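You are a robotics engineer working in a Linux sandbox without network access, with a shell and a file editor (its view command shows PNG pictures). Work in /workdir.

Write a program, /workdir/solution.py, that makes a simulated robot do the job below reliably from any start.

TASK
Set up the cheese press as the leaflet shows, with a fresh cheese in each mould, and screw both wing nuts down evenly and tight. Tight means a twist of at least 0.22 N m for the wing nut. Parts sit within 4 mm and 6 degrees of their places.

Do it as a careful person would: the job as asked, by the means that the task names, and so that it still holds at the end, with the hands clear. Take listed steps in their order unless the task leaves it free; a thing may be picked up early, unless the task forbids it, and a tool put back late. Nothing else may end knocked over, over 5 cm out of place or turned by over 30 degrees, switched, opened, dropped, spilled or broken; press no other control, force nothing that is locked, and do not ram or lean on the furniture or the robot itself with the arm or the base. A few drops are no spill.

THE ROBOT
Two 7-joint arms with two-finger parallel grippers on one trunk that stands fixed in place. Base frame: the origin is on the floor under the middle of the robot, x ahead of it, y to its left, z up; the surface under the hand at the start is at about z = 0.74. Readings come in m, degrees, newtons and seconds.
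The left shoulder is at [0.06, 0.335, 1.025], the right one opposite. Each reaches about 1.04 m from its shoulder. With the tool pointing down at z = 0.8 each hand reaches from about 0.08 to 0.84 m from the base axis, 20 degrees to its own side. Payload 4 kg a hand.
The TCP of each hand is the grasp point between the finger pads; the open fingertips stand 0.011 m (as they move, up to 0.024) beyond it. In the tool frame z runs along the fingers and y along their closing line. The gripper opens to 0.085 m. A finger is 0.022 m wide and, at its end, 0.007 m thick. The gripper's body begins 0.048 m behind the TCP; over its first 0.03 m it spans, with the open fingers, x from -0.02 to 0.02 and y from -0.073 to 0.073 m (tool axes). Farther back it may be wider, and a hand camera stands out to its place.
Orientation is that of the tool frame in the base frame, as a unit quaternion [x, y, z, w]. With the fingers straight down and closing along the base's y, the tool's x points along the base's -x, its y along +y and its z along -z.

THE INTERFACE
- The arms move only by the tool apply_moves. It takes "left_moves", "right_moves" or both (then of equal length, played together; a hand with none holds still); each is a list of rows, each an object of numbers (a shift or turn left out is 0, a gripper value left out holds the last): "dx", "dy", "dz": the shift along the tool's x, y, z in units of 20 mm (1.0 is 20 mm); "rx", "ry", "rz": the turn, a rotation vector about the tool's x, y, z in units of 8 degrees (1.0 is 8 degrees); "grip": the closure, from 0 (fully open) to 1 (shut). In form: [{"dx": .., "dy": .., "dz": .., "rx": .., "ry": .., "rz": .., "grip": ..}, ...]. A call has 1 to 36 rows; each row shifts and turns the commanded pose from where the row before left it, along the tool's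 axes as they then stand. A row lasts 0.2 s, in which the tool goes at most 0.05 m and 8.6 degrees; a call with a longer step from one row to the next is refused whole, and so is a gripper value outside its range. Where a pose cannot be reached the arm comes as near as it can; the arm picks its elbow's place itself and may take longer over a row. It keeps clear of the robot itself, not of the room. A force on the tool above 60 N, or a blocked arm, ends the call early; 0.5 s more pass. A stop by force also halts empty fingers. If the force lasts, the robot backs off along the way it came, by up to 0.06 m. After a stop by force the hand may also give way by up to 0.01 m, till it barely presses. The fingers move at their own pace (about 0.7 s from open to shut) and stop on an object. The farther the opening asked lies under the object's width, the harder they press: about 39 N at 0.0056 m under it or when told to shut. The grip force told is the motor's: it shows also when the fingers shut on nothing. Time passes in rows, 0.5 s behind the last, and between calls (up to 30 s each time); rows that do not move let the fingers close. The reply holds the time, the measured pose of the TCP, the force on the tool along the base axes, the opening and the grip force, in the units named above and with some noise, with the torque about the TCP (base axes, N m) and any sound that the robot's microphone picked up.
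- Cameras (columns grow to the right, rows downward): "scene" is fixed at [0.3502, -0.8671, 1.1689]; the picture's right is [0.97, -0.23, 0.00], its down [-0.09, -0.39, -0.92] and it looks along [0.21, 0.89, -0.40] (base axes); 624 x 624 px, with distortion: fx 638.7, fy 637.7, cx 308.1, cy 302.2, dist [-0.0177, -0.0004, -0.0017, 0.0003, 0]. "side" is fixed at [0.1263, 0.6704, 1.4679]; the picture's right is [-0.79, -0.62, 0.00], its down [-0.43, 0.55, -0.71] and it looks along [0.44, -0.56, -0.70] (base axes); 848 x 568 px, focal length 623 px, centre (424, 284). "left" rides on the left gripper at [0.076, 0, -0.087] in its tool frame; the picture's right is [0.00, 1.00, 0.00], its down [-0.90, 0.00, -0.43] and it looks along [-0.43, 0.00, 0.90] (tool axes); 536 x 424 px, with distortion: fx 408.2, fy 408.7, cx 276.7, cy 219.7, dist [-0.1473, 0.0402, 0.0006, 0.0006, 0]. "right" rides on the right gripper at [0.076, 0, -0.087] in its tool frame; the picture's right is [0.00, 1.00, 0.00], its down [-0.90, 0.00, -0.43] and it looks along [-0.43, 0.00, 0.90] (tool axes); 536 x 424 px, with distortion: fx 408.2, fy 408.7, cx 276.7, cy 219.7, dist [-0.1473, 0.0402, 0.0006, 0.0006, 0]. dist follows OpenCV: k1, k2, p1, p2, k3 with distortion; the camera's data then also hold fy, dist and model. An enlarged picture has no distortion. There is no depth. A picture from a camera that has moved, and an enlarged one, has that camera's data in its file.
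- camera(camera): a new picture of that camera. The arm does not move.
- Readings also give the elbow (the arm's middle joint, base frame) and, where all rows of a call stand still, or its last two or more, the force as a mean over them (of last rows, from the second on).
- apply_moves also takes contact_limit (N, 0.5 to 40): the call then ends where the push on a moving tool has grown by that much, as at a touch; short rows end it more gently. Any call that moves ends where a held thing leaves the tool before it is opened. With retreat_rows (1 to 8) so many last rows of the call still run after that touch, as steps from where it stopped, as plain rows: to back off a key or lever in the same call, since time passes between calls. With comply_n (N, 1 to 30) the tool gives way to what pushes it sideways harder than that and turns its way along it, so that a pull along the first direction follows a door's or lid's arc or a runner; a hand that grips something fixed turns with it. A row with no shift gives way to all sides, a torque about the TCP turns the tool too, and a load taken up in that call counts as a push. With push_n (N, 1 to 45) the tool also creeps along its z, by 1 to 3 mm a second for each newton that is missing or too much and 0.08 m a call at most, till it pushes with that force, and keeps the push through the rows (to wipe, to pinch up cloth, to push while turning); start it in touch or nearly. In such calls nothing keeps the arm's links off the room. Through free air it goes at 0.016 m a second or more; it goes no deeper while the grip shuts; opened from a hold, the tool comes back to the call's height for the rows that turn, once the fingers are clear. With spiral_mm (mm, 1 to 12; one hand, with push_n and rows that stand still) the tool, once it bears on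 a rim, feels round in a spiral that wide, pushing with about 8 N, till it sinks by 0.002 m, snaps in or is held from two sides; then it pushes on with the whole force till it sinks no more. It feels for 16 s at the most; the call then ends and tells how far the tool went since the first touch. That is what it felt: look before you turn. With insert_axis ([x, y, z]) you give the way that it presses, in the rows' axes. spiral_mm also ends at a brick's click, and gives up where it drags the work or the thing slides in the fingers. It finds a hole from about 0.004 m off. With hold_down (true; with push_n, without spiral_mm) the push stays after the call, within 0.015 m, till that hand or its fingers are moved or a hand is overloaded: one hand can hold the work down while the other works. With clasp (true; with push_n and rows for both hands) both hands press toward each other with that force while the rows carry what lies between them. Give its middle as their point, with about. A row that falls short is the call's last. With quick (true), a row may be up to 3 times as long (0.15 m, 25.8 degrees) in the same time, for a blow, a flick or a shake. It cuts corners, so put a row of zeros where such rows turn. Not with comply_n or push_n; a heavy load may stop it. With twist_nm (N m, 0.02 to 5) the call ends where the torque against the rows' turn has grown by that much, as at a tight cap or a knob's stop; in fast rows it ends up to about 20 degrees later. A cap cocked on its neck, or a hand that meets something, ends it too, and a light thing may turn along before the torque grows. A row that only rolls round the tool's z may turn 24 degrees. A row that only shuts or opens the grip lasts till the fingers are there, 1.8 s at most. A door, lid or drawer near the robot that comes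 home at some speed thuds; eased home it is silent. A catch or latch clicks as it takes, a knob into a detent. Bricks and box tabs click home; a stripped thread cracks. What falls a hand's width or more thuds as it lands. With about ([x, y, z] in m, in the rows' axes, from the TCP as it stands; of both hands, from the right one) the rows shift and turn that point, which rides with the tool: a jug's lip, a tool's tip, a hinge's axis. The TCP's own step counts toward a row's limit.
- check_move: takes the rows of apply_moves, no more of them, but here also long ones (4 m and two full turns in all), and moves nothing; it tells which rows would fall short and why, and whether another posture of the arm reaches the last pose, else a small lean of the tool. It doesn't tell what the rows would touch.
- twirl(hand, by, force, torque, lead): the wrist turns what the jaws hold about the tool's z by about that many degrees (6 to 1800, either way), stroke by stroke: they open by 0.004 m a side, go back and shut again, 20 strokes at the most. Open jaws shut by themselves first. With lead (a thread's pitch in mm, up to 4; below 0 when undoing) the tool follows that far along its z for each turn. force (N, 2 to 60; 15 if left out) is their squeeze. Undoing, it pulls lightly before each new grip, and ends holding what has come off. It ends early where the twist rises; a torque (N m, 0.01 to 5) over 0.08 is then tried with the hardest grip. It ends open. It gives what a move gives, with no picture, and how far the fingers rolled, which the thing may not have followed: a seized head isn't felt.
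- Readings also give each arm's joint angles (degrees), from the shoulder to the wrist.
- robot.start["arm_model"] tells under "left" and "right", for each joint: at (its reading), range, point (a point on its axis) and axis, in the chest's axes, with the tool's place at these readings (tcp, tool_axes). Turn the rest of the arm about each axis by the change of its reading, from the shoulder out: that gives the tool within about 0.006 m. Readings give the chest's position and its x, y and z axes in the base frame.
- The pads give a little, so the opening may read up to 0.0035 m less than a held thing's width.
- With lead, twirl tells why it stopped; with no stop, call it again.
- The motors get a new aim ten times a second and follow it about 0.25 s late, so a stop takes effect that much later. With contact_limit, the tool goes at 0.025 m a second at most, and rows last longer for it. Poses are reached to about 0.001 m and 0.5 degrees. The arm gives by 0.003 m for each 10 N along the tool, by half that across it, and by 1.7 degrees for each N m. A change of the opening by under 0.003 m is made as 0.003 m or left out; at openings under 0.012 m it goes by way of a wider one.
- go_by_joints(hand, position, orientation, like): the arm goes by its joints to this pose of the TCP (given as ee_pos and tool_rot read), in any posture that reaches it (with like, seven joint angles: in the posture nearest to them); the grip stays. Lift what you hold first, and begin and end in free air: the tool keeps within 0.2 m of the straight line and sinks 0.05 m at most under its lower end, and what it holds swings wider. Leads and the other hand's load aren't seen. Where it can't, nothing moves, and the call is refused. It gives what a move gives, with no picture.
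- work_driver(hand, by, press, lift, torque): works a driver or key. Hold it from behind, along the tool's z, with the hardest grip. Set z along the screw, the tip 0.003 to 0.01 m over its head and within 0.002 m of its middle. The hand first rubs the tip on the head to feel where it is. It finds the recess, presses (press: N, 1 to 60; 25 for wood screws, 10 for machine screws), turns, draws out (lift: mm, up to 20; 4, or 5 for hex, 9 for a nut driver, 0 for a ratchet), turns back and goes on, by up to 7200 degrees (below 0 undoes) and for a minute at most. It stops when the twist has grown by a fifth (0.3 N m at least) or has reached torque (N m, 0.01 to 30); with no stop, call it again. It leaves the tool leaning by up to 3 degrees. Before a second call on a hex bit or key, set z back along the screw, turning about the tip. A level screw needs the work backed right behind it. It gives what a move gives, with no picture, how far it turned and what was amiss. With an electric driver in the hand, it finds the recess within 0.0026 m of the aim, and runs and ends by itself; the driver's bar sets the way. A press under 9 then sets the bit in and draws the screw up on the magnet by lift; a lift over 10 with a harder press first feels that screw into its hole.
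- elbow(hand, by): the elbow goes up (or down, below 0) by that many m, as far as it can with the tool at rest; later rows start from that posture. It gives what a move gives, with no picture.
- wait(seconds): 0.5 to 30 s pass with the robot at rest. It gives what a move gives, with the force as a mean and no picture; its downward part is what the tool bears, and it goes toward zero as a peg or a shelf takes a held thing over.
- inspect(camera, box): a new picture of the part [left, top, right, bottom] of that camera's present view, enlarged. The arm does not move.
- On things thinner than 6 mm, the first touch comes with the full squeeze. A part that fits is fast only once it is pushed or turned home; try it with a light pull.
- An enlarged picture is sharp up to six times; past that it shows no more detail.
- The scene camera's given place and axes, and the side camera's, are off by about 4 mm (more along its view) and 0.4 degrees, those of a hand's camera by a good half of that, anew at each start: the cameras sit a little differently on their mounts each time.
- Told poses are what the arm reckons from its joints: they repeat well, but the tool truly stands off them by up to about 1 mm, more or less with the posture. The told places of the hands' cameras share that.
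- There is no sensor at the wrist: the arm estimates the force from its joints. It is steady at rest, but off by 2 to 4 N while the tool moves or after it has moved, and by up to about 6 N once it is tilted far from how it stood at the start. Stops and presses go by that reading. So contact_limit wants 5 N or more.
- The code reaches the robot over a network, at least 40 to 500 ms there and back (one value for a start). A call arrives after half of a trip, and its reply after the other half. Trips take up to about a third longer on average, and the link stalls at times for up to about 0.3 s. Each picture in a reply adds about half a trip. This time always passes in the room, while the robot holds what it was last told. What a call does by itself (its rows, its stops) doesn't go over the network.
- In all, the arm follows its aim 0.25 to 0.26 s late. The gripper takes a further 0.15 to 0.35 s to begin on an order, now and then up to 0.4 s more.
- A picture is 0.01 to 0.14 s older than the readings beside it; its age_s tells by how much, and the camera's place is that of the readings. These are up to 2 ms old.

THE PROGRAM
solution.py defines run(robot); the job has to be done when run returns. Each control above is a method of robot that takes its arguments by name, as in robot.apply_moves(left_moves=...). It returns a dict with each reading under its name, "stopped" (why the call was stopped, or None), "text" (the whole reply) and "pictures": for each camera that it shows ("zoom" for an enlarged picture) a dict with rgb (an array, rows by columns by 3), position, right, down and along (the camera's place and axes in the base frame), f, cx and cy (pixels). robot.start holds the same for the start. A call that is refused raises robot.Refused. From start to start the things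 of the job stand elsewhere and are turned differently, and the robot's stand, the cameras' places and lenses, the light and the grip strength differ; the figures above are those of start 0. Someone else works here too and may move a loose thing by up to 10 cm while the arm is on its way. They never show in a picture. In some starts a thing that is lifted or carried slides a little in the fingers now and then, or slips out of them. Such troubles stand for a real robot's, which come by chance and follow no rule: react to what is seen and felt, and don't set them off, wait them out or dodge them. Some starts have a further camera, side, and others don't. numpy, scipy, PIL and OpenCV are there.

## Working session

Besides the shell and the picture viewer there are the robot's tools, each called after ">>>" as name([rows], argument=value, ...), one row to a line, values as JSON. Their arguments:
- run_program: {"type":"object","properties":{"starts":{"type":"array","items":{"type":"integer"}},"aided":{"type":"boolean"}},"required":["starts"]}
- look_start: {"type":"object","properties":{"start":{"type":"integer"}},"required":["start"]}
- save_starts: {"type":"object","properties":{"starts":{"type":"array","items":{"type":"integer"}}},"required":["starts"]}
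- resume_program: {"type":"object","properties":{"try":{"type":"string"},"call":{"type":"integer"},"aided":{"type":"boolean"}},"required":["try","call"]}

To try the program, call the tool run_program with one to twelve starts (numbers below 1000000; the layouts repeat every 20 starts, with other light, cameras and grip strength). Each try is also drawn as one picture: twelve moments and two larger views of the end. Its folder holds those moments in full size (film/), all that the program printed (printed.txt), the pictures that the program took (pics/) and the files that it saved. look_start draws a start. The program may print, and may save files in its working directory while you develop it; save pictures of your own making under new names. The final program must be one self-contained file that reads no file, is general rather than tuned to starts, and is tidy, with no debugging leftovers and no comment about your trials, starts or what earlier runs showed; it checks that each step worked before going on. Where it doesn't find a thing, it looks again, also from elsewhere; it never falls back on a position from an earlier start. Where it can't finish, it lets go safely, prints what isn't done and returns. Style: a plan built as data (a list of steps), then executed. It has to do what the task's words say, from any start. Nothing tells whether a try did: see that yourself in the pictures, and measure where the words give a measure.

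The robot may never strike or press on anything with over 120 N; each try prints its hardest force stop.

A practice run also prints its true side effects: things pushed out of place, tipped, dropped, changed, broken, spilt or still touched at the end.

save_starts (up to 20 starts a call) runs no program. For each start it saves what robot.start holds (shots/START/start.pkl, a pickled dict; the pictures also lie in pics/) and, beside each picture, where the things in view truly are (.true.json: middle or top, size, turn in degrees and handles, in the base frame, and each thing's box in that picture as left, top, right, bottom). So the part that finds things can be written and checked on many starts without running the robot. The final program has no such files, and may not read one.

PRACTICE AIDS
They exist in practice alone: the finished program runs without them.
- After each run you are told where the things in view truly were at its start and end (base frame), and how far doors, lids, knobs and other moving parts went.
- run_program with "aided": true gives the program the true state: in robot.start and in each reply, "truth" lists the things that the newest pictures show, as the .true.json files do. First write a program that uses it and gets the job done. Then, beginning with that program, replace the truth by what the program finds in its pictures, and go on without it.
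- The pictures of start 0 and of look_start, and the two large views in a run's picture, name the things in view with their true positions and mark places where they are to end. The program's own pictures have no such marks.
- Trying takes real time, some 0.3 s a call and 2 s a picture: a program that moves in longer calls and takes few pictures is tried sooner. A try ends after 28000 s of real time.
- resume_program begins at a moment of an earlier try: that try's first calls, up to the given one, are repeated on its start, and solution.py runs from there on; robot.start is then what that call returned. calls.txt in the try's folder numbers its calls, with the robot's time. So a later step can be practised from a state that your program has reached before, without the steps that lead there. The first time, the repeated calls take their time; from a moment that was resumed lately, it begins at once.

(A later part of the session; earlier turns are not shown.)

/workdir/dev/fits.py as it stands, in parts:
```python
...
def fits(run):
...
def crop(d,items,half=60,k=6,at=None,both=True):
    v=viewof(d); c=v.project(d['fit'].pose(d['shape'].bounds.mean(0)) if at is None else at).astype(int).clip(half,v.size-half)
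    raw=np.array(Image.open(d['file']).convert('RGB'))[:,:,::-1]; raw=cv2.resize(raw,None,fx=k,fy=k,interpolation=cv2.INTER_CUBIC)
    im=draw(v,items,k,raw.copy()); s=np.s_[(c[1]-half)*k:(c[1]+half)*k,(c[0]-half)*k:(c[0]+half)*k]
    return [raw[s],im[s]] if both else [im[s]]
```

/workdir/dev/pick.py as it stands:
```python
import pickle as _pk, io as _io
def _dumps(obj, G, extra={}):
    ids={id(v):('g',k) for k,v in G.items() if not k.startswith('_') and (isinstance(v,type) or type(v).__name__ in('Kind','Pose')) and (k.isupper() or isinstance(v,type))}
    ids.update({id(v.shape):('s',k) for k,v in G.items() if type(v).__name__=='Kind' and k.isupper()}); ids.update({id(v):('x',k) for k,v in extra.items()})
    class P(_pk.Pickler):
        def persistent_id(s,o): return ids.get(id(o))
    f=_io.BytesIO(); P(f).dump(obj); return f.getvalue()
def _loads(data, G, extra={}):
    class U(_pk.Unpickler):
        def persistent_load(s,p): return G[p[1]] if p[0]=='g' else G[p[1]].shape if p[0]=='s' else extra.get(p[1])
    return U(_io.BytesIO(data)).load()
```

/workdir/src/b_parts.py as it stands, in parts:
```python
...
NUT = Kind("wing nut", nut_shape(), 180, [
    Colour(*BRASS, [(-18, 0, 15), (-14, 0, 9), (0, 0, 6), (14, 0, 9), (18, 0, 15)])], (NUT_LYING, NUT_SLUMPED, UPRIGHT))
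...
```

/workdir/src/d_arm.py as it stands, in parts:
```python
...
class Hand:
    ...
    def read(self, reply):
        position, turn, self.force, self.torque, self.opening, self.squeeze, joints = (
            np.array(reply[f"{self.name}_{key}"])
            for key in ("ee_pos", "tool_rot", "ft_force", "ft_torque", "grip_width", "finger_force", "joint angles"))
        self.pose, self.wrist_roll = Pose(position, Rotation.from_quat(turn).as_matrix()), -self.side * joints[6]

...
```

```bash
cd /workdir && cat src/g_pilot.py src/h_job.py
```

```text
# ---------------------------------------------------------------------- getting about and looking

OVER_PARTS, OVER_PRESS = TABLE + 0.058, TABLE + ROD_TOP + 0.007
STRAIGHT_DOWN = 25.5
SURVEY = (0.40, 0.14), (0.68, 0.14), (0.68, 0.42), (0.40, 0.42)
SIDESTEPS = sorted(itertools.product((0, 0.02, 0.045, -0.025), (0, -0.03, 0.03, -0.07, 0.07)), key=norm)
CONVINCING = 0.3
# How far a held part may turn about its own axis: as a rule, and when it has slid.
TWISTS = {PAN: (0.5, 1.5), BAR: (0.5, 1.5), BOARD: (3, 9), NUT: (20, 20)}


class Missing(Trouble):
    """A thing is not where it was last seen."""

    def __init__(self, thing):
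        super().__init__(f"the {thing.kind.name} is not where it was")
        self.thing = thing


class Pilot:
    """Takes the hands round the room without touching anything, and keeps the room up to date."""

    def __init__(self, robot):
        self.hands = Hand(robot, "left", 1), Hand(robot, "right", -1)
        self.room = Room()

    def legs(self, hand, goal):
        """Up, across and down, at the lowest height at which the way across is clear."""
        obstacles, turn = self.room.obstacles(), hand.turn_to(goal)
        spare = min(0.02, (norm(level(goal.p - hand.aim.p)) + 0.003 * abs(turn)) / 5)
        for height in np.arange(max(hand.aim.p[2], goal.p[2]), 1.25, 0.012):
            start, end = (pose.shifted((height - pose.p[2]) * Z) for pose in (hand.aim, goal))
            across = hand.way(start, end, turn)
            if all(hand.clearance(pose, obstacles, TABLE + 0.01) > spare for pose in [start, *across]):
                return [leg for leg, rise in ((hand.way(hand.aim, start, step=0.025), start.p - hand.aim.p), (across, Z),
                                              (hand.way(end, goal, step=0.016), end.p - goal.p)) if rise[2] > 0]
        raise Trouble(f"there is no clear way for the {hand.name} hand")

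    def go(self, hand, goal, opening=None):
        hand.play([pose for leg in self.legs(hand, goal) for pose in leg + leg[-1:]], opening)

    def come_over(self, hand, goal):
        """Goes to stand above a pose, if it is more than a small correction away."""
        if norm(level(goal.p - hand.aim.p)) > 0.006:
            self.go(hand, goal.shifted(max(0, hand.aim.p[2] - goal.p[2]) * Z))

    def park(self, hand):
        if not hand.parked:
            self.go(hand, Pose((0.38, 0.44 * hand.side, 1.06), pointing(180)))
            hand.parked = True

    def travel(self, hand, goal, opening=None):
        """Goes to a pose with the other hand out of the way."""
        for other in self.hands:
            if other is not hand:
                self.park(other)
        self.go(hand, goal, opening)

    def vantage(self, hand, work, things, floor, opening=None):
        """A clear pose near the place of work from which the camera tells best where the things are."""
        obstacles, ahead = self.room.obstacles(), unit(level(-work.R[:, 0]))
        best = np.inf, None
        for back, aside in SIDESTEPS:
            tool = work.shifted(aside * np.cross(Z, ahead) - back * ahead)
            cost = 0.006 * np.hypot(back, aside)
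            if cost > best[0] - 0.0006:
                break
            while (spare := hand.clearance(hand.leaned(tool), obstacles, floor, opening)) < 0.002 and tool.p[2] < 1.2:
                tool = tool.shifted(np.clip(0.0025 - spare, 0.002, 0.02) * Z)
            tool = hand.leaned(tool)
            sight = Sight(hand.lens, tool @ hand.mount, hand.in_the_way(tool, opening))
            for thing in things:
                free = on_table(thing.kind, thing.rest, 0.005, 3)
                trace = Trace(sight, thing.kind.shape, thing.pose, free, self.room.screens(thing))
                seen = trace.weights.sum() / thing.kind.shape.edges[:, 6].sum()
                cost += (3 * doubt_of(thing.kind.shape, thing.pose, free, trace.firmness())
                         + 0.005 * norm(sight.camera.p - thing.pose.p) + 0.003 * max(0, 0.5 - seen)) / len(things)
            best = min(best, (cost, tool), key=lambda option: option[0])
        return best[1]

    def locate(self, views, thing, shift=0.005, turn=3):
        """Corrects a thing's pose from views, the newest of which has to show it."""
        free, screens = on_table(thing.kind, thing.rest, shift, turn), self.room.screens(thing)
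        if thing.rest.tilt:
            free = np.vstack([free, freedom(turns=[20 * thing.pose.R[:, 2]])])
        found = fit(views[-1:], thing.kind.shape, thing.pose, free, screens)
        if found.quality < CONVINCING or found.doubt > 0.001:
            raise Missing(thing)
        if len(views) > 1:
            found = fit(views, thing.kind.shape, thing.pose, free, screens)
        self.room.place(thing, levelled(found.pose, thing.rest))

    def check_hold(self, hand, view, tool):
        """Corrects from a view how the part sits in the fingers; tells whether it was made out there."""
        thing, grip, held = hand.load
        pose, pinch = tool @ held, tool(grip.tool.local(grip.point))
        view.screens, fits = view.screens[:1], []
        twists = TWISTS.get(thing.kind, (0, 0)) if pose.tilt < 45 else (0, 0)
        for shift, swing, twist in zip((0.002, 0.008), (1.5, 12), twists):
            turns = [swing * tool.R[:, 1], twist * pose.R[:, 2]] if twist else [swing * tool.R[:, 1]]
            free = freedom([shift * tool.R[:, 0], shift / 2 * tool.R[:, 2], 0.0006 * tool.R[:, 1]], turns, pose.p - pinch)
            fits.append(fit([view], thing.kind.shape, pose, free, self.room.screens(thing)))
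        found = fits[1] if fits[1].quality > 1.08 * fits[0].quality else fits[0]
        if found.quality > CONVINCING:
            hand.load = hand.load._replace(pose=tool.inverse() @ found.pose)
        elif hand.squeeze < 1:
            raise Slipped(f"the {thing.kind.name} is no longer between the fingers")
        view.screens = hand.in_the_way(tool)
        return found.quality > CONVINCING

    def look_down(self, hand, x, y, height):
        """A view from straight above a place."""
        tool = Pose(R=pointing(180, STRAIGHT_DOWN))
        self.travel(hand, tool.shifted((x, y, height) - tool(hand.mount.p)), None if hand.load else FULL_OPENING)
        return hand.look()[0]

    def search(self, wanted):
        """Looks for things that are not known: first round where they were, then all over, from new places."""
        for thing in wanted:
            if thing.last_seen is not None and not thing.pose:
                x, y = thing.last_seen[:2].clip((0.3, -0.5), (0.68, 0.5))
                hand = min(self.hands, key=lambda hand: (bool(hand.load), -hand.side * y))
                y = hand.side * max(hand.side * y, -0.15)
                views = [self.look_down(hand, x + dx, y + dy, 1.17) for dx, dy in ((-0.04, 0.04), (0.02, -0.04))]
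                self.room.take_stock(views, [thing], 0.33, thing.last_seen[:2] - 0.2, thing.last_seen[:2] + 0.2)
        for ahead, outward, least in (0, 0, 0.33), (-0.06, 0.07, 0.29), (0.03, -0.08, 0.25):
            wanted = [thing for thing in wanted if not thing.pose]
            if wanted:
                views = [self.look_down(hand, x + ahead, (y + outward) * hand.side, 1.19)
                         for hand in self.hands for x, y in SURVEY]
                self.room.take_stock(views, wanted, least)
        return [thing for thing in wanted if not thing.pose]

    def find_press(self):
        """Finds the base again, and with it all that stands on it."""
        room, before = self.room, self.room.base.pose
        seats = {part: before.inverse() @ part.pose for part in room.press}
        room.base.last_seen = before.p
        for part in seats:
            part.pose = None
        missing = self.search([room.base])
        now = before if missing else likest(BASE, room.base.pose, before)
        for part, seat in seats.items():
            part.pose = now @ seat
        if missing:
            raise GiveUp("the press is nowhere to be seen")


# -------------------------------------------------------------------------------------- the job

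# Where a part belongs: on which side, at which place in which part's frame, and by which parts it is aimed.
Seat = namedtuple("Seat", "kind side support at guides entry drop swing")

FORK, FORK_HEIGHT, FORK_PLAY, FORK_LEAD = 0.022, 0.007, 35.8, 12.0
WRIST_SWEEP = 135
TIGHT = 0.22


class Job:
    """The steps of the job. After a Trouble, each can be taken up again from the state that it left."""

    def __init__(self, robot):
        self.pilot = Pilot(robot)
        self.room, self.hands = self.pilot.room, self.pilot.hands
        self.failures, self.misses = [], 0

    def planner(self, thing):
        return Planner(self.room, self.hands, thing, self.failures)

    def take_stock(self):
        for hand in self.hands:
            hand.rise(max(0, 1.09 - hand.aim.p[2]), 0.03)
            hand.calibrate()
        missing = self.pilot.search([thing for thing in self.room.things if not thing.pose])
        names = [thing.kind.name for thing in missing if thing.kind is not LEAFLET]
        if names:
            raise GiveUp("nowhere to be seen: " + ", ".join(names))
        self.room.add_rods()

    # ---- picking up

    def choose(self, seat):
        """The next carry toward the seat, for the part of its kind that gets there most easily."""
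        parts = self.room.loose(seat.kind)
        if self.pilot.search([thing for thing in parts if not thing.pose]) == parts:
            raise GiveUp(f"a {seat.kind.name} is nowhere to be seen")
        carries = [self.planner(thing).next_carry(self.goal_of(seat)) for thing in parts if thing.pose]
        if not any(carries):
            raise GiveUp(f"no hand can get at the {seat.kind.name}")
        return min(filter(None, carries), key=lambda carry: carry.cost)

    def pick_up(self, carry):
        """Takes the part, unless a close look shows it too far off for the grip that was planned."""
        hand, thing, grip, jaws = carry.hand, carry.thing, carry.grip, carry.grip.jaws
        planned, tool = thing.pose, carry.pick @ grip.tool
        self.failures.append(tool)
        vantage = self.pilot.vantage(hand, tool.shifted(APPROACH * Z), [thing], OVER_PARTS, jaws.opening)
        self.pilot.travel(hand, vantage, jaws.opening)
        self.pilot.locate([hand.look()[0]], thing, 0.007, 10)
        part = thing.pose @ planned.inverse() @ carry.pick
        if norm(part.p - carry.pick.p) > 0.007 or abs(wrap(part.yaw - carry.pick.yaw)) > 9:
            self.failures.pop()
            return False
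        tool = part @ grip.tool
        self.pilot.come_over(hand, tool)
        if hand.feel(tool, 8) > 0.002:
            raise Trouble(f"the fingers met something on their way to the {thing.kind.name}")
        if not hand.grasp(jaws):
            width = hand.opening
            hand.open_to(jaws.opening)
            if width < jaws.width / 2:
                raise Missing(thing)
            raise Trouble(f"the fingers shut to {width / MM:.1f} mm on the {thing.kind.name}")
        hand.load = Load(thing, grip, grip.tool.inverse().shifted(hand.pose.local(tool.p) * (1, 0, 1)))
        thing.lose()
        self.failures.pop()
        hand.rise(APPROACH)
        return True

    # ---- putting down

    def goal_of(self, seat):
        support = self.room.part(seat.support, seat.side).pose
        return Goal(support @ Pose(seat.at), UPRIGHT, seat.entry, seat.drop, seat.swing, True)

    def line_up(self, hand, goal, seat):
        """Looks at the part and its seat together, from above the rods and then close by, and corrects the goal."""
        turn, views = self.goal_of(seat).pose.inverse() @ goal.pose, []
        deep = goal.pose.p[2] + goal.drop + goal.entry < OVER_PRESS - 0.04
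        for floor in (OVER_PRESS, TABLE) if deep else (TABLE,):
            hover = resting_pose(goal, hand.load.pose).shifted((goal.entry + HOVER) * Z)
            guides = [self.room.nearest(kind, hover.p) for kind in seat.guides]
            self.pilot.travel(hand, self.pilot.vantage(hand, hover, guides, floor))
            view, tool = hand.look()
            if not self.pilot.check_hold(hand, view, tool):
                raise Trouble(f"the {seat.kind.name} is not made out between the fingers")
            views.append(view)
            for guide in guides:
                self.pilot.locate(views, guide)
            goal = goal._replace(pose=self.goal_of(seat).pose @ turn)
        return goal

    def lower(self, hand, goal):
        """Feels the part down into place, and sees on the way that it has not caught on an edge."""
        kind, rest = hand.load.thing.kind, resting_pose(goal, hand.load.pose)
        self.pilot.come_over(hand, rest)
        stages = [(goal.entry - 0.007, 0.003), (0, 0.006)] if goal.entry > 0.015 else [(0, 0.003 if goal.fine else 0.006)]
        for height, allowed in stages:
            if kind is WASHER and goal.fine:
                hand.feel(rest.shifted((goal.entry + 0.002) * Z))
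                hand.wriggle()
            else:
                hand.feel(rest.shifted((height - 0.0006) * Z))
            if goal.swing:
                steps, allowed = np.linspace(0, -goal.swing, 17)[1:], 0.002
                hand.play([hand.aim.turned(step * Z, goal.pose.p) for step in steps], push_n=4,
                          insert_axis=hand.downward)
            view, tool = hand.look()
            self.pilot.check_hold(hand, view, tool)
            above = ((tool @ hand.load.pose)(kind.shape.skin) - goal.pose(kind.shape.skin))[:, 2] - goal.drop - height
            if above.max() > allowed:
                raise Trouble(f"the {kind.name} stays {above.max() / MM:.1f} mm above its place")

    def let_go(self, hand, goal):
        thing, grip, held = hand.load
        pose = hand.pose @ held
        thing.pose = levelled(pose.shifted((goal.pose.p[2] - pose.p[2]) * Z), goal.rest)
        thing.rest, hand.load = goal.rest, None
        hand.open_to(grip.jaws.release)
        hand.rise(0.03)
        return thing

    def set_down(self, hand, goal):
        """Puts the held part on the table."""
        self.failures.append(resting_pose(goal, hand.load.pose))
        self.pilot.travel(hand, resting_pose(goal, hand.load.pose).shifted((OVER_PARTS - TABLE) * Z))
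        self.pilot.check_hold(hand, *hand.look())
        self.lower(hand, goal)
        self.failures.pop()
        self.let_go(hand, goal)

    def confirm(self, hand, thing, seat):
        """Sees that the part which was let go sits in its place, and counts it to the press."""
        self.pilot.travel(hand, self.pilot.vantage(hand, hand.aim, [thing], TABLE))
        view, _ = hand.look()
        free = np.vstack([on_table(thing.kind, UPRIGHT, 0.003, 6), freedom([0.003 * Z])])
        found = fit([view], thing.kind.shape, thing.pose, free, self.room.screens(thing))
        if found.quality < CONVINCING:
            raise Missing(thing)
        off = found.pose.p - self.goal_of(seat).pose.p
        if norm(off[:2]) > 0.004 or off[2] > 0.003:
            thing.pose = found.pose
            raise Trouble(f"the {thing.kind.name} lies {norm(off) / MM:.1f} mm off its place")
        self.pilot.locate([view], thing)
        thing.pose = likest(thing.kind, thing.pose, self.room.base.pose)
        self.room.add_to_press(thing)

    def fit_part(self, seat):
        """Brings a part to its seat, by way of the table if it has to be turned or to change hands."""
        for _ in range(10):
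            hand = next((hand for hand in self.hands if hand.load), None)
            if hand:
                thing, grip, held = hand.load
                _, goal = self.planner(thing).best_goal(hand, grip, held, [self.goal_of(seat)])
                if not goal or self.misses >= 4:
                    goal = self.planner(thing).spot_for_load(hand)
            else:
                carry = self.choose(seat)
                hand, goal, self.misses = carry.hand, carry.goal, 0
                if not self.pick_up(carry):
                    continue
            if not goal.fine:
                self.set_down(hand, goal)
                continue
            nudge = 0.001 * spin(Z, 120 * self.misses)[:, 0] * bool(self.misses)
            self.misses += 1
            goal = self.line_up(hand, goal, seat)
            self.lower(hand, goal._replace(pose=goal.pose.shifted(nudge)))
            return self.confirm(hand, self.let_go(hand, goal), seat)
        raise Trouble(f"the {seat.kind.name} gets no nearer to its place")

    # ---- screwing down

    def fork_pose(self, hand, nut):
        """The nearly shut fingers astride the nut's wings, with room for a long turn of the wrist."""
        hub = nut.pose.p + (FORK_HEIGHT + 0.006) * Z
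        poses = [hand.leaned(Pose(hub + (fingertip(FORK) - 0.006) * Z, pointing(nut.pose.yaw - FORK_LEAD + half)), hub)
                 for half in (0, 180)]
        return max(poses, key=lambda pose: (hand.heading(pose) - WRIST_SWEEP) % 360)

    def stroke(self, nut, degrees, pace, twist):
        """Drives the nut round by at most so many degrees; gives the twist that stopped it, or else 0."""
        hand = min(self.hands, key=lambda hand: max(0.68, norm(hand.arm(self.fork_pose(hand, nut)))) + 0.001 * hand.parked)
        self.pilot.travel(hand, self.fork_pose(hand, nut).shifted(0.024 * Z), FORK)
        self.pilot.locate([hand.look()[0]], nut, 0.004, 25)
        fork = self.fork_pose(hand, nut)
        if hand.feel(fork) > 0.003:
            raise Trouble("the fingers do not get astride the wing nut")
        slack = FORK_PLAY - FORK_LEAD
        degrees = min(degrees, hand.heading(fork) + WRIST_SWEEP - slack)
        hand.play(hand.roll(slack - 6, 8))
        free = hand.torque[2]
        stopped = hand.play(hand.roll(degrees + 6, pace), twist_nm=twist)
        loaded = hand.torque[2]
        rolled = wrap(yaw_and_lean(fork.R)[0] - yaw_and_lean(hand.pose.R)[0] - 150) + 150
        turned = max(0, rolled - slack)
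        nut.pose = nut.pose.turned(-turned * Z).shifted(-turned / 360 * THREAD_PITCH * Z)
        eased = hand.roll(-12, 6)
        hand.play(eased + hand.way(eased[-1], eased[-1].shifted(0.024 * Z), step=0.012))
        return loaded - (free + hand.torque[2]) / 2 if stopped else 0.0

    def wind(self, nut, height, pace, twist):
        """Screws the nut down to a height unless the twist stops it first; gives that twist, or else 0."""
        for _ in range(20):
            degrees = (nut.pose.p[2] - height) / THREAD_PITCH * 360
            if degrees < 10:
                return 0.0
            stopping = self.stroke(nut, degrees, pace, twist)
            if stopping:
                return stopping
        raise Trouble("the wing nut does not come down")

    def run_down(self, side):
        """Spins a nut down to just above its washer."""
        height = self.room.part(WASHER, side).pose.p[2] + 0.0042
        if self.wind(self.room.part(NUT, side), height, 20, 0.6):
            raise Trouble("the wing nut met a twist on its way down")

    def tighten(self, pace, twist, rounds):
        """Gives the nuts a quarter turn each by turns, till the twist has stopped both for so many rounds."""
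        nuts = [self.room.part(NUT, side) for side in (-1, 1)]
        height, firm = min(nut.pose.p[2] for nut in nuts), 0
        for _ in range(16):
            height = min(height, max(nut.pose.p[2] for nut in nuts) - THREAD_PITCH / 4)
            twists = [self.wind(nut, min(height, nut.pose.p[2] - THREAD_PITCH / 24), pace, twist) for nut in nuts]
            firm = firm + 1 if min(twists) > twist / 2 else 0
            if firm == rounds:
                return print("twist at the nuts: " + ", ".join(f"{value:.2f} N m" for value in twists))
        raise GiveUp("the wing nuts do not get tight")

    def stand_clear(self):
        for hand in self.hands:
            hand.open_to(FULL_OPENING) if hand.parked else None
            self.pilot.park(hand)

    # ---- when something goes wrong

    def recover(self, trouble):
        """Backs off from the work, and forgets what has turned out wrong."""
        for hand in self.hands:
            if hand.load and isinstance(trouble, Slipped):
                thing, grip, held = hand.load
                thing.lose((hand.pose @ held).p)
                hand.load = None
                hand.open_to(grip.jaws.opening)
            if not hand.parked and not isinstance(trouble, Missing):
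                hand.rise(0.04)
        if isinstance(trouble, Missing) and trouble.thing.fitted:
            self.pilot.find_press()
        elif isinstance(trouble, Missing):
            self.room.mirages.append((trouble.thing.kind, trouble.thing.pose.p))
            trouble.thing.lose()

    def perform(self, step, setbacks):
        trouble = None
        for _ in range(TRIES):
            try:
                if trouble:
                    self.recover(trouble)
                return step.action(self, *step.details)
            except setbacks as setback:
                trouble = setback
                print(f"{step.words}: {trouble}")
        raise GiveUp(f"it went wrong {TRIES} times")

    def put_load_down(self):
        for hand in self.hands:
            if hand.load:
                self.set_down(hand, self.planner(hand.load.thing).spot_for_load(hand))
        self.stand_clear()


# ------------------------------------------------------------------------------------- the plan

Step = namedtuple("Step", "words action details")

TRIES = 12
SIDES = {-1: "right ", 0: "", 1: "left "}


def fittings(kind, sides, support, x, z, entry, guides=None, drop=0, swing=0):
    """The steps that fit a part on each side, with the lengths in millimetres."""
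    return [Step(f"fit the {SIDES[side]}{kind.name}", Job.fit_part, [
        Seat(kind, side, support, (side * x * MM, 0, z * MM), guides or [support], entry * MM, drop * MM, swing)])
        for side in sides]


MIDDLE, BOTH = (0,), (-1, 1)
PLAN = [
    Step("find the parts", Job.take_stock, []),
    *fittings(PAN, MIDDLE, BASE, x=0, z=26, entry=8),
    *fittings(BOARD, MIDDLE, PAN, x=0, z=4, entry=16),
    *fittings(MOULD, BOTH, BOARD, x=46, z=8, entry=5),
    *fittings(CHEESE, BOTH, MOULD, x=0, z=0, entry=27, drop=23),
    *fittings(FOLLOWER, BOTH, MOULD, x=0, z=44, entry=6),
    *fittings(PUSHER, BOTH, FOLLOWER, x=0, z=12, entry=19),
    *fittings(BAR, MIDDLE, BASE, x=0, z=124, entry=34, guides=[BASE, ROD_END]),
    *fittings(WASHER, BOTH, ROD_END, x=0, z=-14, entry=8, drop=6, guides=[BAR, ROD_END]),
    *fittings(NUT, BOTH, ROD_END, x=0, z=-3.4, entry=4, swing=120, guides=[WASHER, ROD_END]),
    *[Step(f"run the {SIDES[side]}wing nut down", Job.run_down, [side]) for side in BOTH],
    Step("draw both nuts snug", Job.tighten, [2.5, 0.3, 1]),
    Step("tighten both nuts", Job.tighten, [0.8, 0.5, 2]),
    Step("take the hands away", Job.stand_clear, []),
]


def run(robot):
    job, setbacks = Job(robot), (Trouble, robot.Refused)
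    for number, step in enumerate(PLAN):
        try:
            job.perform(step, setbacks)
        except GiveUp as reason:
            print(f"Giving up: {reason}. Not done: " + "; ".join(left.words for left in PLAN[number:]))
            with contextlib.suppress(GiveUp):
                job.perform(Step("let go", Job.put_load_down, []), setbacks)
            return
    print("The press is set up and both wing nuts are tight.")
```

```bash
cd /workdir && cat dev/footer.py dev/build.py dev/fits.py dev/load.py dev/p1.py; ls runs/027_start0 | head -30; ls runs/027_start0/pics | head -20; ls runs/027_start0/pics | wc -l
```

```text
# ================= development footer =================
import sys as _sys, time as _time, traceback as _tb, os as _os
_NAME={BASE:'cheese press base',PAN:'whey pan',BOARD:'draining board',MOULD:'cheese mould',CHEESE:'fresh cheese',FOLLOWER:'follower',PUSHER:'pusher block',WASHER:'washer',BAR:'crossbar',NUT:'wing nut',ROD_END:'cheese press base'}
class _D: since=0; guard=170; n=-1; calls=0; truth=[]; clock=0; log=None; fits=None; pic=None
def _say(*a): print(_D.calls,'%.0fs'%_D.clock,*a,file=_D.log,flush=True)
def _f(v,k=1000,n=1): return '('+' '.join('%.*f'%(n,x*k) for x in np.atleast_1d(v))+')'
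class _Robot:
    def __init__(s,r): s.r,s.start,s.Refused=r,r.start,r.Refused
    def __getattr__(s,name):
        def call(**kw):
            _D.calls+=1; _D.since+=1
            if _D.since>_D.guard: _say('GUARD'); print('GUARD'); raise _Stop
            try: r=getattr(s.r,name)(**kw)
            except s.Refused as e: _say('REFUSED',e); raise
            _D.clock=r.get('clock',_D.clock); _D.reply=r
            if 'truth' in r: _D.truth=r['truth']
            if r.get('pictures') and name!='apply_moves': k,p=list(r['pictures'].items())[0]; _D.n+=1; _D.pic=(_D.n,k,{a:b for a,b in p.items() if a!='rgb'})
            if r.get('stopped'):
                h='left' if 'left_moves' in kw else 'right'; _say('   stop',r['stopped'][:95].replace('the force on the tool changed by as much as was asked','CONTACT').split(';')[0],'F',r[h+'_ft_force'],'Tz',r[h+'_ft_torque'][2])
            for k in r:
                if any(w in k for w in('sound','hear','micro')): _say('   SOUND',k,r[k])
            return r
        return call
def _err(kind,pose):
    T=[t for t in _D.truth if t['name']==_NAME.get(kind)]
    if not T: return '',None
    if kind is ROD_END:
        t=T[0]; c=min((Pose.flat(*t['centre'][:2],TABLE,t['yaw'])(np.array([s*ROD,0,ROD_TOP])) for s in(-1,1)),key=lambda c:norm(c-pose.p)); return 'err'+_f(pose.p-c),t
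    c=pose(kind.shape.bounds.mean(0)); t=min(T,key=lambda t:norm(c-t['centre'])); yaw=bearing(pose.R[:,2])+90 if pose.tilt>60 else pose.yaw
    return 'err'+_f(c-t['centre'])+(' dyaw %.1f'%wrap(yaw-t['yaw'],180) if kind.period else '')+' tilt %.1f/%d'%(pose.tilt,t['tilt']),t
_fit=fit
def fit(views,shape,guess,free,screens=()):
    F=_fit(views,shape,guess,free,screens); who=_sys._getframe(1).f_code.co_name; kind=[k for k in _NAME if k.shape is shape]
    if who!='take_stock':
        e,t=_err(kind[0],F.pose) if kind else ('',None)
        _say('  ','#%d'%_D.n,who,kind[0].name if kind else 'pads','q %.2f seen %.2f doubt %.2f dist %.0f'%(F.quality,F.seen,F.doubt*1000,norm(views[0].camera.p-guess.p)*1000),'moved',_f(F.pose.p-guess.p),_f(turn_of(F.pose.R@guess.R.T),1),e)
        _pk.dump(_dumps(dict(who=who,pic=_D.pic,camera=views[0].camera,vscreens=views[0].screens,shape=shape,guess=guess,free=free,screens=list(screens),fit=F,truth=t),globals()),_D.fits); _D.fits.flush()
    return F
def _wrap(cls,name,before=None,after=None):
    f=getattr(cls,name)
    def g(s,*a,**k):
        if before: before(s,*a,**k)
        r=f(s,*a,**k)
        if after: after(s,r,*a,**k)
        return r
    setattr(cls,name,g)
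def _tool(t): y,l=yaw_and_lean(t.R); return '%s yaw %.0f lean %.0f'%(_f(t.p,1000,0),y,norm(l))
_wrap(Job,'pick_up',lambda s,c:_say(' pick',c.thing.kind.name,c.hand.name,'cost %.1f'%c.cost,_tool(c.pick@c.grip.tool),'->',_tool(resting_pose(c.goal,c.grip.tool.inverse())),'fine' if c.goal.fine else 'table'),lambda s,r,c:_say('   held' if r else '   replan',c.hand.opening,c.hand.squeeze))
_wrap(Hand,'feel',None,lambda s,r,g,*a:_say('   feel off',_f(s.pose.p-g.p),'rot',_f(turn_of(s.pose.R@g.R.T),1),'F',s.force))
_wrap(Job,'stroke',None,lambda s,r,nut,*a:_say(' stroke y %.0f'%(nut.pose.p[1]*1000),_f(a,1),'z %.2f'%(nut.pose.p[2]*1000),'twist %.2f'%r,_err(NUT,nut.pose)[0]))
_wrap(Job,'recover',lambda s,t:_say('TROUBLE',type(t).__name__,t))
_wrap(Room,'take_stock',None,lambda s,r,views,wanted,*a:_say(' stock',*['%s:%s'%(t.kind.name[:6],_err(t.kind,t.pose)[0][3:].split(')')[0]+')' if t.pose else 'NONE') for t in wanted]))
def _save(job,r,step,*a):
    if step in PLAN:
        i=PLAN.index(step); _D.since=0; _D.guard=250 if i>14 else 170; _say('DONE',i,step.words,'cpu %.0f'%_time.process_time()); open('state_%d.pkl'%_D.calls,'wb').write(_dumps((i+1,job),globals(),{'robot':job.hands[0].robot}))
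        if i>=_STOP: raise _Stop
class _Stop(Exception): pass
_wrap(Job,'perform',None,_save)
_run=run
def run(robot):
    global Job,PLAN
    np.set_printoptions(precision=1,suppress=True); _D.log=open('log.txt','w'); _D.fits=open('fits.pkl','wb'); robot=_Robot(robot)
    try:
        if _RESUME and robot.start['clock']>1:
            import zlib,base64; _D.calls,blob=_RESUME[min(_RESUME,key=lambda c:abs(c-robot.start['clock']))]; _D.truth=robot.start.get('truth',[])
            first,job=_loads(zlib.decompress(base64.b64decode(blob)),globals(),{'robot':robot}); setbacks=(Trouble,robot.Refused)
            for step in PLAN[first:]: job.perform(step,setbacks)
        else: _run(robot)
    except _Stop: pass
    except Exception: _say(_tb.format_exc()); print(_tb.format_exc()[-900:])
import sys, glob, base64, zlib
src=''.join(open(f).read() for f in sorted(glob.glob('/workdir/src/*.py')))
a=dict(x.split('=') for x in sys.argv[1:] if '=' in x)
if 'final' not in sys.argv:
    resume={}
    for item in filter(None,a.get('resume','').split(',')):
        run,call=item.split(':'); line=[l for l in open(f'/workdir/runs/{run}/calls.txt') if l.split()[0]==call][0]
        resume[float(line.split()[1])]=(int(call),base64.b64encode(zlib.compress(open(f'/workdir/runs/{run}/state_{call}.pkl','rb').read())))
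    src+='\n'+open('/workdir/dev/pick.py').read()+open('/workdir/dev/footer.py').read()+'_STOP=%s\n_RESUME=%r\n'%(a.get('stop',99),resume)
    if 'extra' in a: src+=open(a['extra']).read()
compile(src,'s','exec'); open('/workdir/solution.py','w').write(src)
exec(open('/workdir/dev/load.py').read()); exec(open('/workdir/dev/pick.py').read())
from PIL import Image
def fits(run):
    f=open(f'/workdir/runs/{run}/fits.pkl','rb'); out=[]
    files=[x for x in sorted(glob.glob(f'/workdir/runs/{run}/pics/*.png'),key=lambda x:int(x.split('/')[-1].split('_')[0])) if '/000_' not in x]
    while True:
        try: d=_loads(pickle.load(f),globals())
        except EOFError: break
        d['n']=d['pic'][0]; d['run']=run; d['file']=files[d['n']] if d['n']<len(files) else None
        k=[k for k in list(KIND.values())+[ROD_END] if k.shape is d['shape']]; d['kind']=k[0] if k else None; out.append(d)
    return out
def viewof(d):
    pic=dict(d['pic'][2],rgb=np.array(Image.open(d['file']).convert('RGB')))
    return View(pic,d['camera'],d['vscreens'])
def crop(d,items,half=60,k=6,at=None,both=True):
    v=viewof(d); c=v.project(d['fit'].pose(d['shape'].bounds.mean(0)) if at is None else at).astype(int).clip(half,v.size-half)
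    raw=np.array(Image.open(d['file']).convert('RGB'))[:,:,::-1]; raw=cv2.resize(raw,None,fx=k,fy=k,interpolation=cv2.INTER_CUBIC)
    im=draw(v,items,k,raw.copy()); s=np.s_[(c[1]-half)*k:(c[1]+half)*k,(c[0]-half)*k:(c[0]+half)*k]
    return [raw[s],im[s]] if both else [im[s]]
import glob, pickle, sys, time, json
exec(compile(''.join(open(f).read() for f in sorted(glob.glob('/workdir/src/*.py'))),'solution','exec'))
sys.path.insert(0,'/workdir/dev'); from mont import mont
np.set_printoptions(precision=2,suppress=True,linewidth=170)
KIND={'cheese press base':BASE,'whey pan':PAN,'draining board':BOARD,'cheese mould':MOULD,'fresh cheese':CHEESE,'follower':FOLLOWER,'pusher block':PUSHER,'washer':WASHER,'crossbar':BAR,'wing nut':NUT}
def truepose(t):
    P=Pose.flat(*t['centre'][:2],t['foot_top_z'][0],t['yaw'])
    if t['name']=='wing nut' and t['tilt']>45: return Pose.flat(*t['centre'][:2],TABLE,t['yaw']+180)@NUT_LYING
    return P
def draw(view,items,k=2,im=None):
    if im is None: im=cv2.resize(np.clip(view.rgb[:,:,::-1],0,255).astype(np.uint8),None,fx=k,fy=k,interpolation=cv2.INTER_CUBIC)
    for shape,pose,col,*scr in items:
        t=Trace(view,shape,pose,freedom([X]),scr[0] if scr else ())
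        for u,v in t.pixels: cv2.circle(im,(int(((u+.5)*k-.5)*16),int(((v+.5)*k-.5)*16)),14,col,-1,cv2.LINE_AA,4)
    return im
exec(open('/workdir/dev/load.py').read())
class R: pass
for s in map(int,sys.argv[1:]):
    robot=R(); robot.start=pickle.load(open(f'/workdir/shots/{s}/start.pkl','rb'))
    T={}
    for f in glob.glob(f'/workdir/shots/{s}/pics/*.true.json'):
        for t in json.load(open(f))['things']: T[t['name'],tuple(t['centre'])]=t
    job=Job(robot); room=job.room
    for t in T.values():
        if t['name'] not in KIND: continue
        th=[x for x in room.things if x.kind is KIND[t['name']] and not x.pose][0]; th.pose=truepose(t); th.rest=th.kind.rests[0]
    miss=[t.kind.name for t in room.things if not t.pose and t.kind is not LEAFLET]
    if miss: print(s,'missing',miss); continue
    posts=[t.pose.p for t in room.loose(WASHER)]; room.washer_rest.pose=Pose.flat(*np.mean(posts,0)[:2],TABLE,bearing(posts[0]-posts[1]))
    room.note_table(); room.add_rods(); out=[]; t0=time.time()
    try:
      for step in PLAN:
        if step.action is not Job.fit_part: continue
        seat=step.details[0]
        for n in range(6):
            t1=time.time(); c=job.choose(seat); dt=time.time()-t1; tool=c.pick@c.grip.tool
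            lean=np.degrees(np.arccos(-tool.R[2,2]))
            out.append('%s%s%s:%.1f%s%s'%(c.thing.kind.name[:3] if c.thing.kind not in(PAN,NUT,BOARD) else {PAN:'pan',NUT:'nut',BOARD:'boa'}[c.thing.kind],c.hand.name[0].upper(),'' if c.goal.fine else '~',c.cost%10,'/%d'%round(lean) if lean>1 else '','[%.0fs]'%dt if dt>3 else ''))
            c.thing.pose,c.thing.rest=c.goal.pose,c.goal.rest
            if c.goal.fine: c.thing.pose=likest(c.thing.kind,c.thing.pose,room.base.pose); room.add_to_press(c.thing); break
        else: out.append('LOOP')
    except GiveUp as e: out.append('GIVEUP '+str(e))
    print(s,'%.0fs'%(time.time()-t0),*out,flush=True)
calls.txt
film
film.png
fits.pkl
log.txt
pics
printed.txt
solution.py
state_349.pkl
state_483.pkl
state_550.pkl
state_617.pkl
342_right.json
342_right.png
345_right.json
345_right.png
352_right.json
352_right.png
355_right.json
355_right.png
359_right.json
359_right.png
365_right.json
365_right.png
369_right.json
369_right.png
375_right.json
375_right.png
380_right.json
380_right.png
385_right.json
385_right.png
170
```

```bash
cd /workdir && sed -n 295,325p runs/027_start0/calls.txt | cut -c1-150; grep -c -E "camera|inspect" runs/027_start0/calls.txt; ls runs/027_start0/pics/*.png | wc -l; head -50 runs/027_start0/log.txt | cut -c1-200; cat runs/027_start0/pics/342_right.json
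```

```text
295 586.6 s camera
296 587.7 s apply_moves
297 589.1 s apply_moves
298 590.1 s apply_moves
299 590.2 s camera
300 601.8 s apply_moves
301 602.6 s apply_moves
302 602.7 s camera
303 607.2 s apply_moves
304 608.8 s apply_moves
305 610.0 s apply_moves
306 611.4 s apply_moves
307 619.3 s apply_moves
308 620.7 s apply_moves
309 620.8 s camera
310 625.3 s apply_moves
311 625.4 s camera
312 626.8 s apply_moves
313 628.1 s apply_moves
314 633.6 s apply_moves
315 633.7 s camera
316 638.0 s apply_moves
317 639.8 s apply_moves
318 641.0 s apply_moves
319 642.4 s apply_moves
320 646.7 s apply_moves
321 646.7 s camera
322 648.1 s apply_moves
323 651.0 s apply_moves
324 654.8 s apply_moves
325 654.9 s camera
181
85
299 0s  pick wing nut right cost 11.2 (538 -392 762) yaw 75 lean 50 -> (430 -37 766) yaw -90 lean 40 table
302 603s    #0 locate wing nut q 0.61 seen 0.64 doubt 0.63 dist 195 moved (0.3 1.4 0.0) (1.1 4.2 -0.8) err(-0.8 0.7 -0.0) dyaw -0.6 tilt 90.0/90
303 607s    feel off (-0.3 0.3 0.3) rot (-0.2 0.1 -0.1) F [1.9 0.7 1.2]
306 611s    held 0.0481 38.8
309 621s    #1 check_hold wing nut q 0.60 seen 0.60 doubt 0.60 dist 138 moved (0.0 -0.2 0.0) (0.1 -0.0 4.9) err(0.5 0.5 -0.7) dyaw 3.6 tilt 0.4/2
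309 621s    #1 check_hold wing nut q 0.61 seen 0.62 doubt 0.70 dist 138 moved (-0.0 -1.0 -0.3) (0.6 -0.0 4.2) err(0.4 -0.4 -1.0) dyaw 2.9 tilt 0.8/2
310 625s    feel off (0.4 0.7 1.1) rot (-0.3 0.1 -0.1) F [1.1 1.8 5.3]
311 625s    #2 check_hold wing nut q 0.59 seen 0.60 doubt 0.61 dist 138 moved (0.0 -0.1 -0.1) (0.1 -0.0 0.0) err(0.6 -0.5 -0.8) dyaw 3.8 tilt 0.2/1
311 625s    #2 check_hold wing nut q 0.60 seen 0.60 doubt 0.81 dist 138 moved (0.2 1.4 -0.2) (3.5 -0.3 4.1) err(0.7 0.4 -0.9) dyaw 7.9 tilt 3.3/1
313 628s  pick wing nut right cost 0.1 (430 -50 766) yaw -90 lean 0 -> (613 -86 921) yaw -88 lean 0 fine
315 634s    #3 locate wing nut q 0.54 seen 0.68 doubt 0.18 dist 186 moved (0.4 0.4 0.0) (0.0 0.0 -6.0) err(0.8 -0.2 0.3) dyaw -1.2 tilt 0.0/0
316 638s    feel off (-0.2 -0.0 0.2) rot (-0.0 -0.2 -0.0) F [-1.2  0.   1.5]
319 642s    held 0.0481 38.3
321 647s    #4 check_hold wing nut q 0.49 seen 0.59 doubt 0.51 dist 139 moved (-0.0 0.2 -0.4) (-0.2 -0.0 1.5) err(0.4 0.2 -0.6) dyaw -0.1 tilt 0.2/0
321 647s    #4 check_hold wing nut q 0.49 seen 0.59 doubt 0.71 dist 139 moved (0.0 -0.5 -1.1) (-0.9 -0.0 1.3) err(0.5 -0.3 -1.3) dyaw -0.3 tilt 0.9/0
321 647s    #4 locate washer q 0.77 seen 0.83 doubt 0.14 dist 148 moved (-1.7 0.9 0.0) (0.0 0.0 0.0) err(0.2 -0.1 -0.0) tilt 0.0/0
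321 647s    #4 locate rod q 0.63 seen 1.44 doubt 0.25 dist 134 moved (0.1 -0.4 0.0) (0.0 0.0 0.0) err(0.8 0.2 -0.0)
323 651s    stop stopped in row 10 (right hand): CONTACT F [-3.0, -0.5, 1.1] Tz -0.02
323 651s    feel off (0.4 0.7 3.4) rot (-0.2 -0.2 0.0) F [-3.  -0.5  1.1]
325 655s    #5 check_hold wing nut q 0.46 seen 0.60 doubt 0.50 dist 139 moved (-0.7 0.4 -0.1) (0.3 0.5 -1.1) err(-0.9 -0.6 -0.5) dyaw -1.8 tilt 0.8/0
325 655s    #5 check_hold wing nut q 0.47 seen 0.60 doubt 0.71 dist 139 moved (-1.4 0.8 -0.4) (1.2 2.0 -0.0) err(-1.2 -0.4 -0.9) dyaw -0.7 tilt 2.6/0
325 655s not at 3 the wing nut stays 2.8 mm above its place (3.1 -1.8 2.8) [[0.715, -0.353, 0.749], [0.615, -0.088, 0.909]]
328 663s    stop stopped in row 9 (right hand): CONTACT F [-1.2, 0.9, 1.8] Tz -0.07
328 663s    feel off (0.0 0.1 3.4) rot (0.2 0.1 0.1) F [-1.2  0.9  1.8]
330 667s    #6 check_hold wing nut q 0.46 seen 0.59 doubt 0.51 dist 140 moved (-0.2 0.1 -0.1) (0.2 0.4 0.3) err(-1.0 -0.9 -0.3) dyaw -1.3 tilt 0.2/1
330 667s    #6 check_hold wing nut q 0.47 seen 0.59 doubt 0.70 dist 140 moved (-0.7 0.4 -0.3) (1.1 2.0 0.9) err(-1.1 -0.8 -0.5) dyaw -0.6 tilt 2.0/1
330 667s not at 2.5 the wing nut stays 2.9 mm above its place (2.8 -1.0 3.0) [[0.715, -0.353, 0.749], [0.615, -0.087, 0.909]]
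333 675s    stop stopped in row 9 (right hand): CONTACT F [-2.2, 0.6, -0.3] Tz 0.02
333 675s    feel off (-0.2 0.5 3.4) rot (-0.0 -0.1 -0.1) F [-2.2  0.6 -0.3]
335 679s    #7 check_hold wing nut q 0.47 seen 0.60 doubt 0.51 dist 140 moved (-0.1 0.0 -0.0) (0.2 0.3 -0.0) err(-0.8 -0.2 -0.6) dyaw -0.8 tilt 0.2/1
335 679s    #7 check_hold wing nut q 0.47 seen 0.60 doubt 0.71 dist 140 moved (-0.5 0.3 -0.2) (0.9 1.5 0.6) err(-0.9 -0.2 -0.7) dyaw -0.1 tilt 1.6/1
335 679s not at 2 the wing nut stays 2.6 mm above its place (3.0 -1.2 3.0) [[0.715, -0.353, 0.749], [0.615, -0.088, 0.909]]
338 687s    stop stopped in row 9 (right hand): CONTACT F [-0.6, 0.2, 2.2] Tz -0.04
338 687s    feel off (-0.1 1.1 3.1) rot (-0.1 0.3 0.3) F [-0.6  0.2  2.2]
340 690s    #8 check_hold wing nut q 0.46 seen 0.59 doubt 0.51 dist 140 moved (-0.2 0.1 -0.1) (0.2 0.4 0.4) err(-1.3 -1.0 -0.5) dyaw -1.1 tilt 0.9/1
340 690s    #8 check_hold wing nut q 0.48 seen 0.59 doubt 0.71 dist 140 moved (-0.5 0.3 -0.2) (0.9 1.6 0.8) err(-1.4 -0.9 -0.6) dyaw -0.7 tilt 2.1/1
340 690s not at 1.5 the wing nut stays 2.9 mm above its place (2.5 -1.2 2.9) [[0.715, -0.353, 0.749], [0.615, -0.087, 0.909]]
343 699s    stop stopped in row 9 (right hand): CONTACT F [-1.9, -0.9, -1.5] Tz -0.02
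343 699s    feel off (-1.4 -0.7 0.5) rot (-0.3 -0.1 0.0) F [-1.9 -0.9 -1.5]
345 702s    #9 check_hold wing nut q 0.47 seen 0.60 doubt 0.51 dist 140 moved (-0.2 0.1 -0.1) (0.1 0.2 -0.4) err(-1.1 0.0 -1.0) dyaw -1.8 tilt 0.8/0
345 702s    #9 check_hold wing nut q 0.47 seen 0.60 doubt 0.72 dist 140 moved (-0.5 0.3 -0.4) (0.6 1.0 0.2) err(-1.3 0.1 -1.4) dyaw -1.2 tilt 1.7/0
345 702s ENGAGED at 1 (1.9 -0.3 -0.2)
349 707s    #10 confirm wing nut q 0.52 seen 0.63 doubt 0.73 dist 166 moved (-0.1 -1.3 -1.5) (0.0 0.0 -0.5) err(-1.2 -0.3 -1.6) dyaw -2.3 tilt 0.0/0
349 707s    #10 locate wing nut q 0.49 seen 0.63 doubt 0.18 dist 166 moved (0.0 -1.4 0.0) (0.0 0.0 1.2) err(-1.0 -0.4 -0.1) dyaw -0.5 tilt 0.0/0
349 707s DONE 14 fit the right wing nut cpu 9
349 707s  pick wing nut right cost 20.7 (719 -355 762) yaw 154 lean 0 -> (430 -45 762) yaw -90 lean 0 table
351 715s    #11 locate wing nut q 0.52 seen 0.67 doubt 0.47 dist 183 moved (1.0 0.2 0.0) (4.9 -2.3 -1.9) err(0.3 -0.5 -0.0) dyaw -2.5 tilt 90.1/90
352 720s    feel off (-0.2 1.0 0.2) rot (0.0 -0.4 -0.2) F [ 0.6 -0.4  1.8]
355 724s    held 0.0476 38.9
357 730s    #12 check_hold wing nut q 0.43 seen 0.57 doubt 0.55 dist 138 moved (0.3 -0.7 -0.2) (0.4 -0.0 0.0) err(0.5 -0.4 -0.6) dyaw -2.1 tilt 89.3/90
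{"position": [0.6465, 0.1837, 1.0372], "right": [0.7272, -0.6864, -0.0008], "down": [-0.6609, -0.7004, 0.2696], "along": [-0.1857, -0.1956, -0.9629], "f": 408.2, "cx": 276.7, "cy": 219.7, "fy": 408.7, "dist": [-0.1473, 0.0402, 0.0006, 0.0006, 0], "model": "radial", "age_s": 0.128}
```

```bash
cd /workdir && python - <<'E'
s=open('dev/fits.py').read()
s=s.replace("d['file']=files[d['n']] if d['n']<len(files) else None","d['file']=next((x for x,j in zip(files,metas) if list(j['position'])==list(d['pic'][2]['position']) and j['age_s']==d['pic'][2]['age_s'] and list(j['along'])==list(d['pic'][2]['along'])),None)")
s=s.replace("    while True:\n","    metas=[json.load(open(x[:-4]+'.json')) for x in files]\n    while True:\n")
open('dev/fits.py','w').write(s)
E
cat > /tmp/n1.py <<'E'
exec(open('/workdir/dev/fits.py').read())
F=[d for d in fits('027_start0') if d['kind'] is NUT]
print(len(F),sum(d['file'] is None for d in F))
ims=[]
seen=set()
for d in F:
    if d['n'] in (0,1,3,4) and d['n'] not in seen:
        seen.add(d['n']); print(d['n'],d['who'],d['file'],d['fit'].quality)
        ims+=crop(d,[(NUT.shape,d['fit'].pose,(0,0,255),d['screens'])],half=85,k=3)
im=np.vstack([np.hstack(ims[i:i+4]) for i in range(0,len(ims),4)]); cv2.imwrite('/tmp/a.png',im); print(im.shape)
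E
python /tmp/n1.py
```

```text
103 0
0 locate /workdir/runs/027_start0/pics/345_right.png 0.6108867376414431
1 check_hold /workdir/runs/027_start0/pics/352_right.png 0.5988713686828706
3 locate /workdir/runs/027_start0/pics/359_right.png 0.5400572577698708
4 check_hold /workdir/runs/027_start0/pics/365_right.png 0.4883215391828434
(1020, 2040, 3)
```

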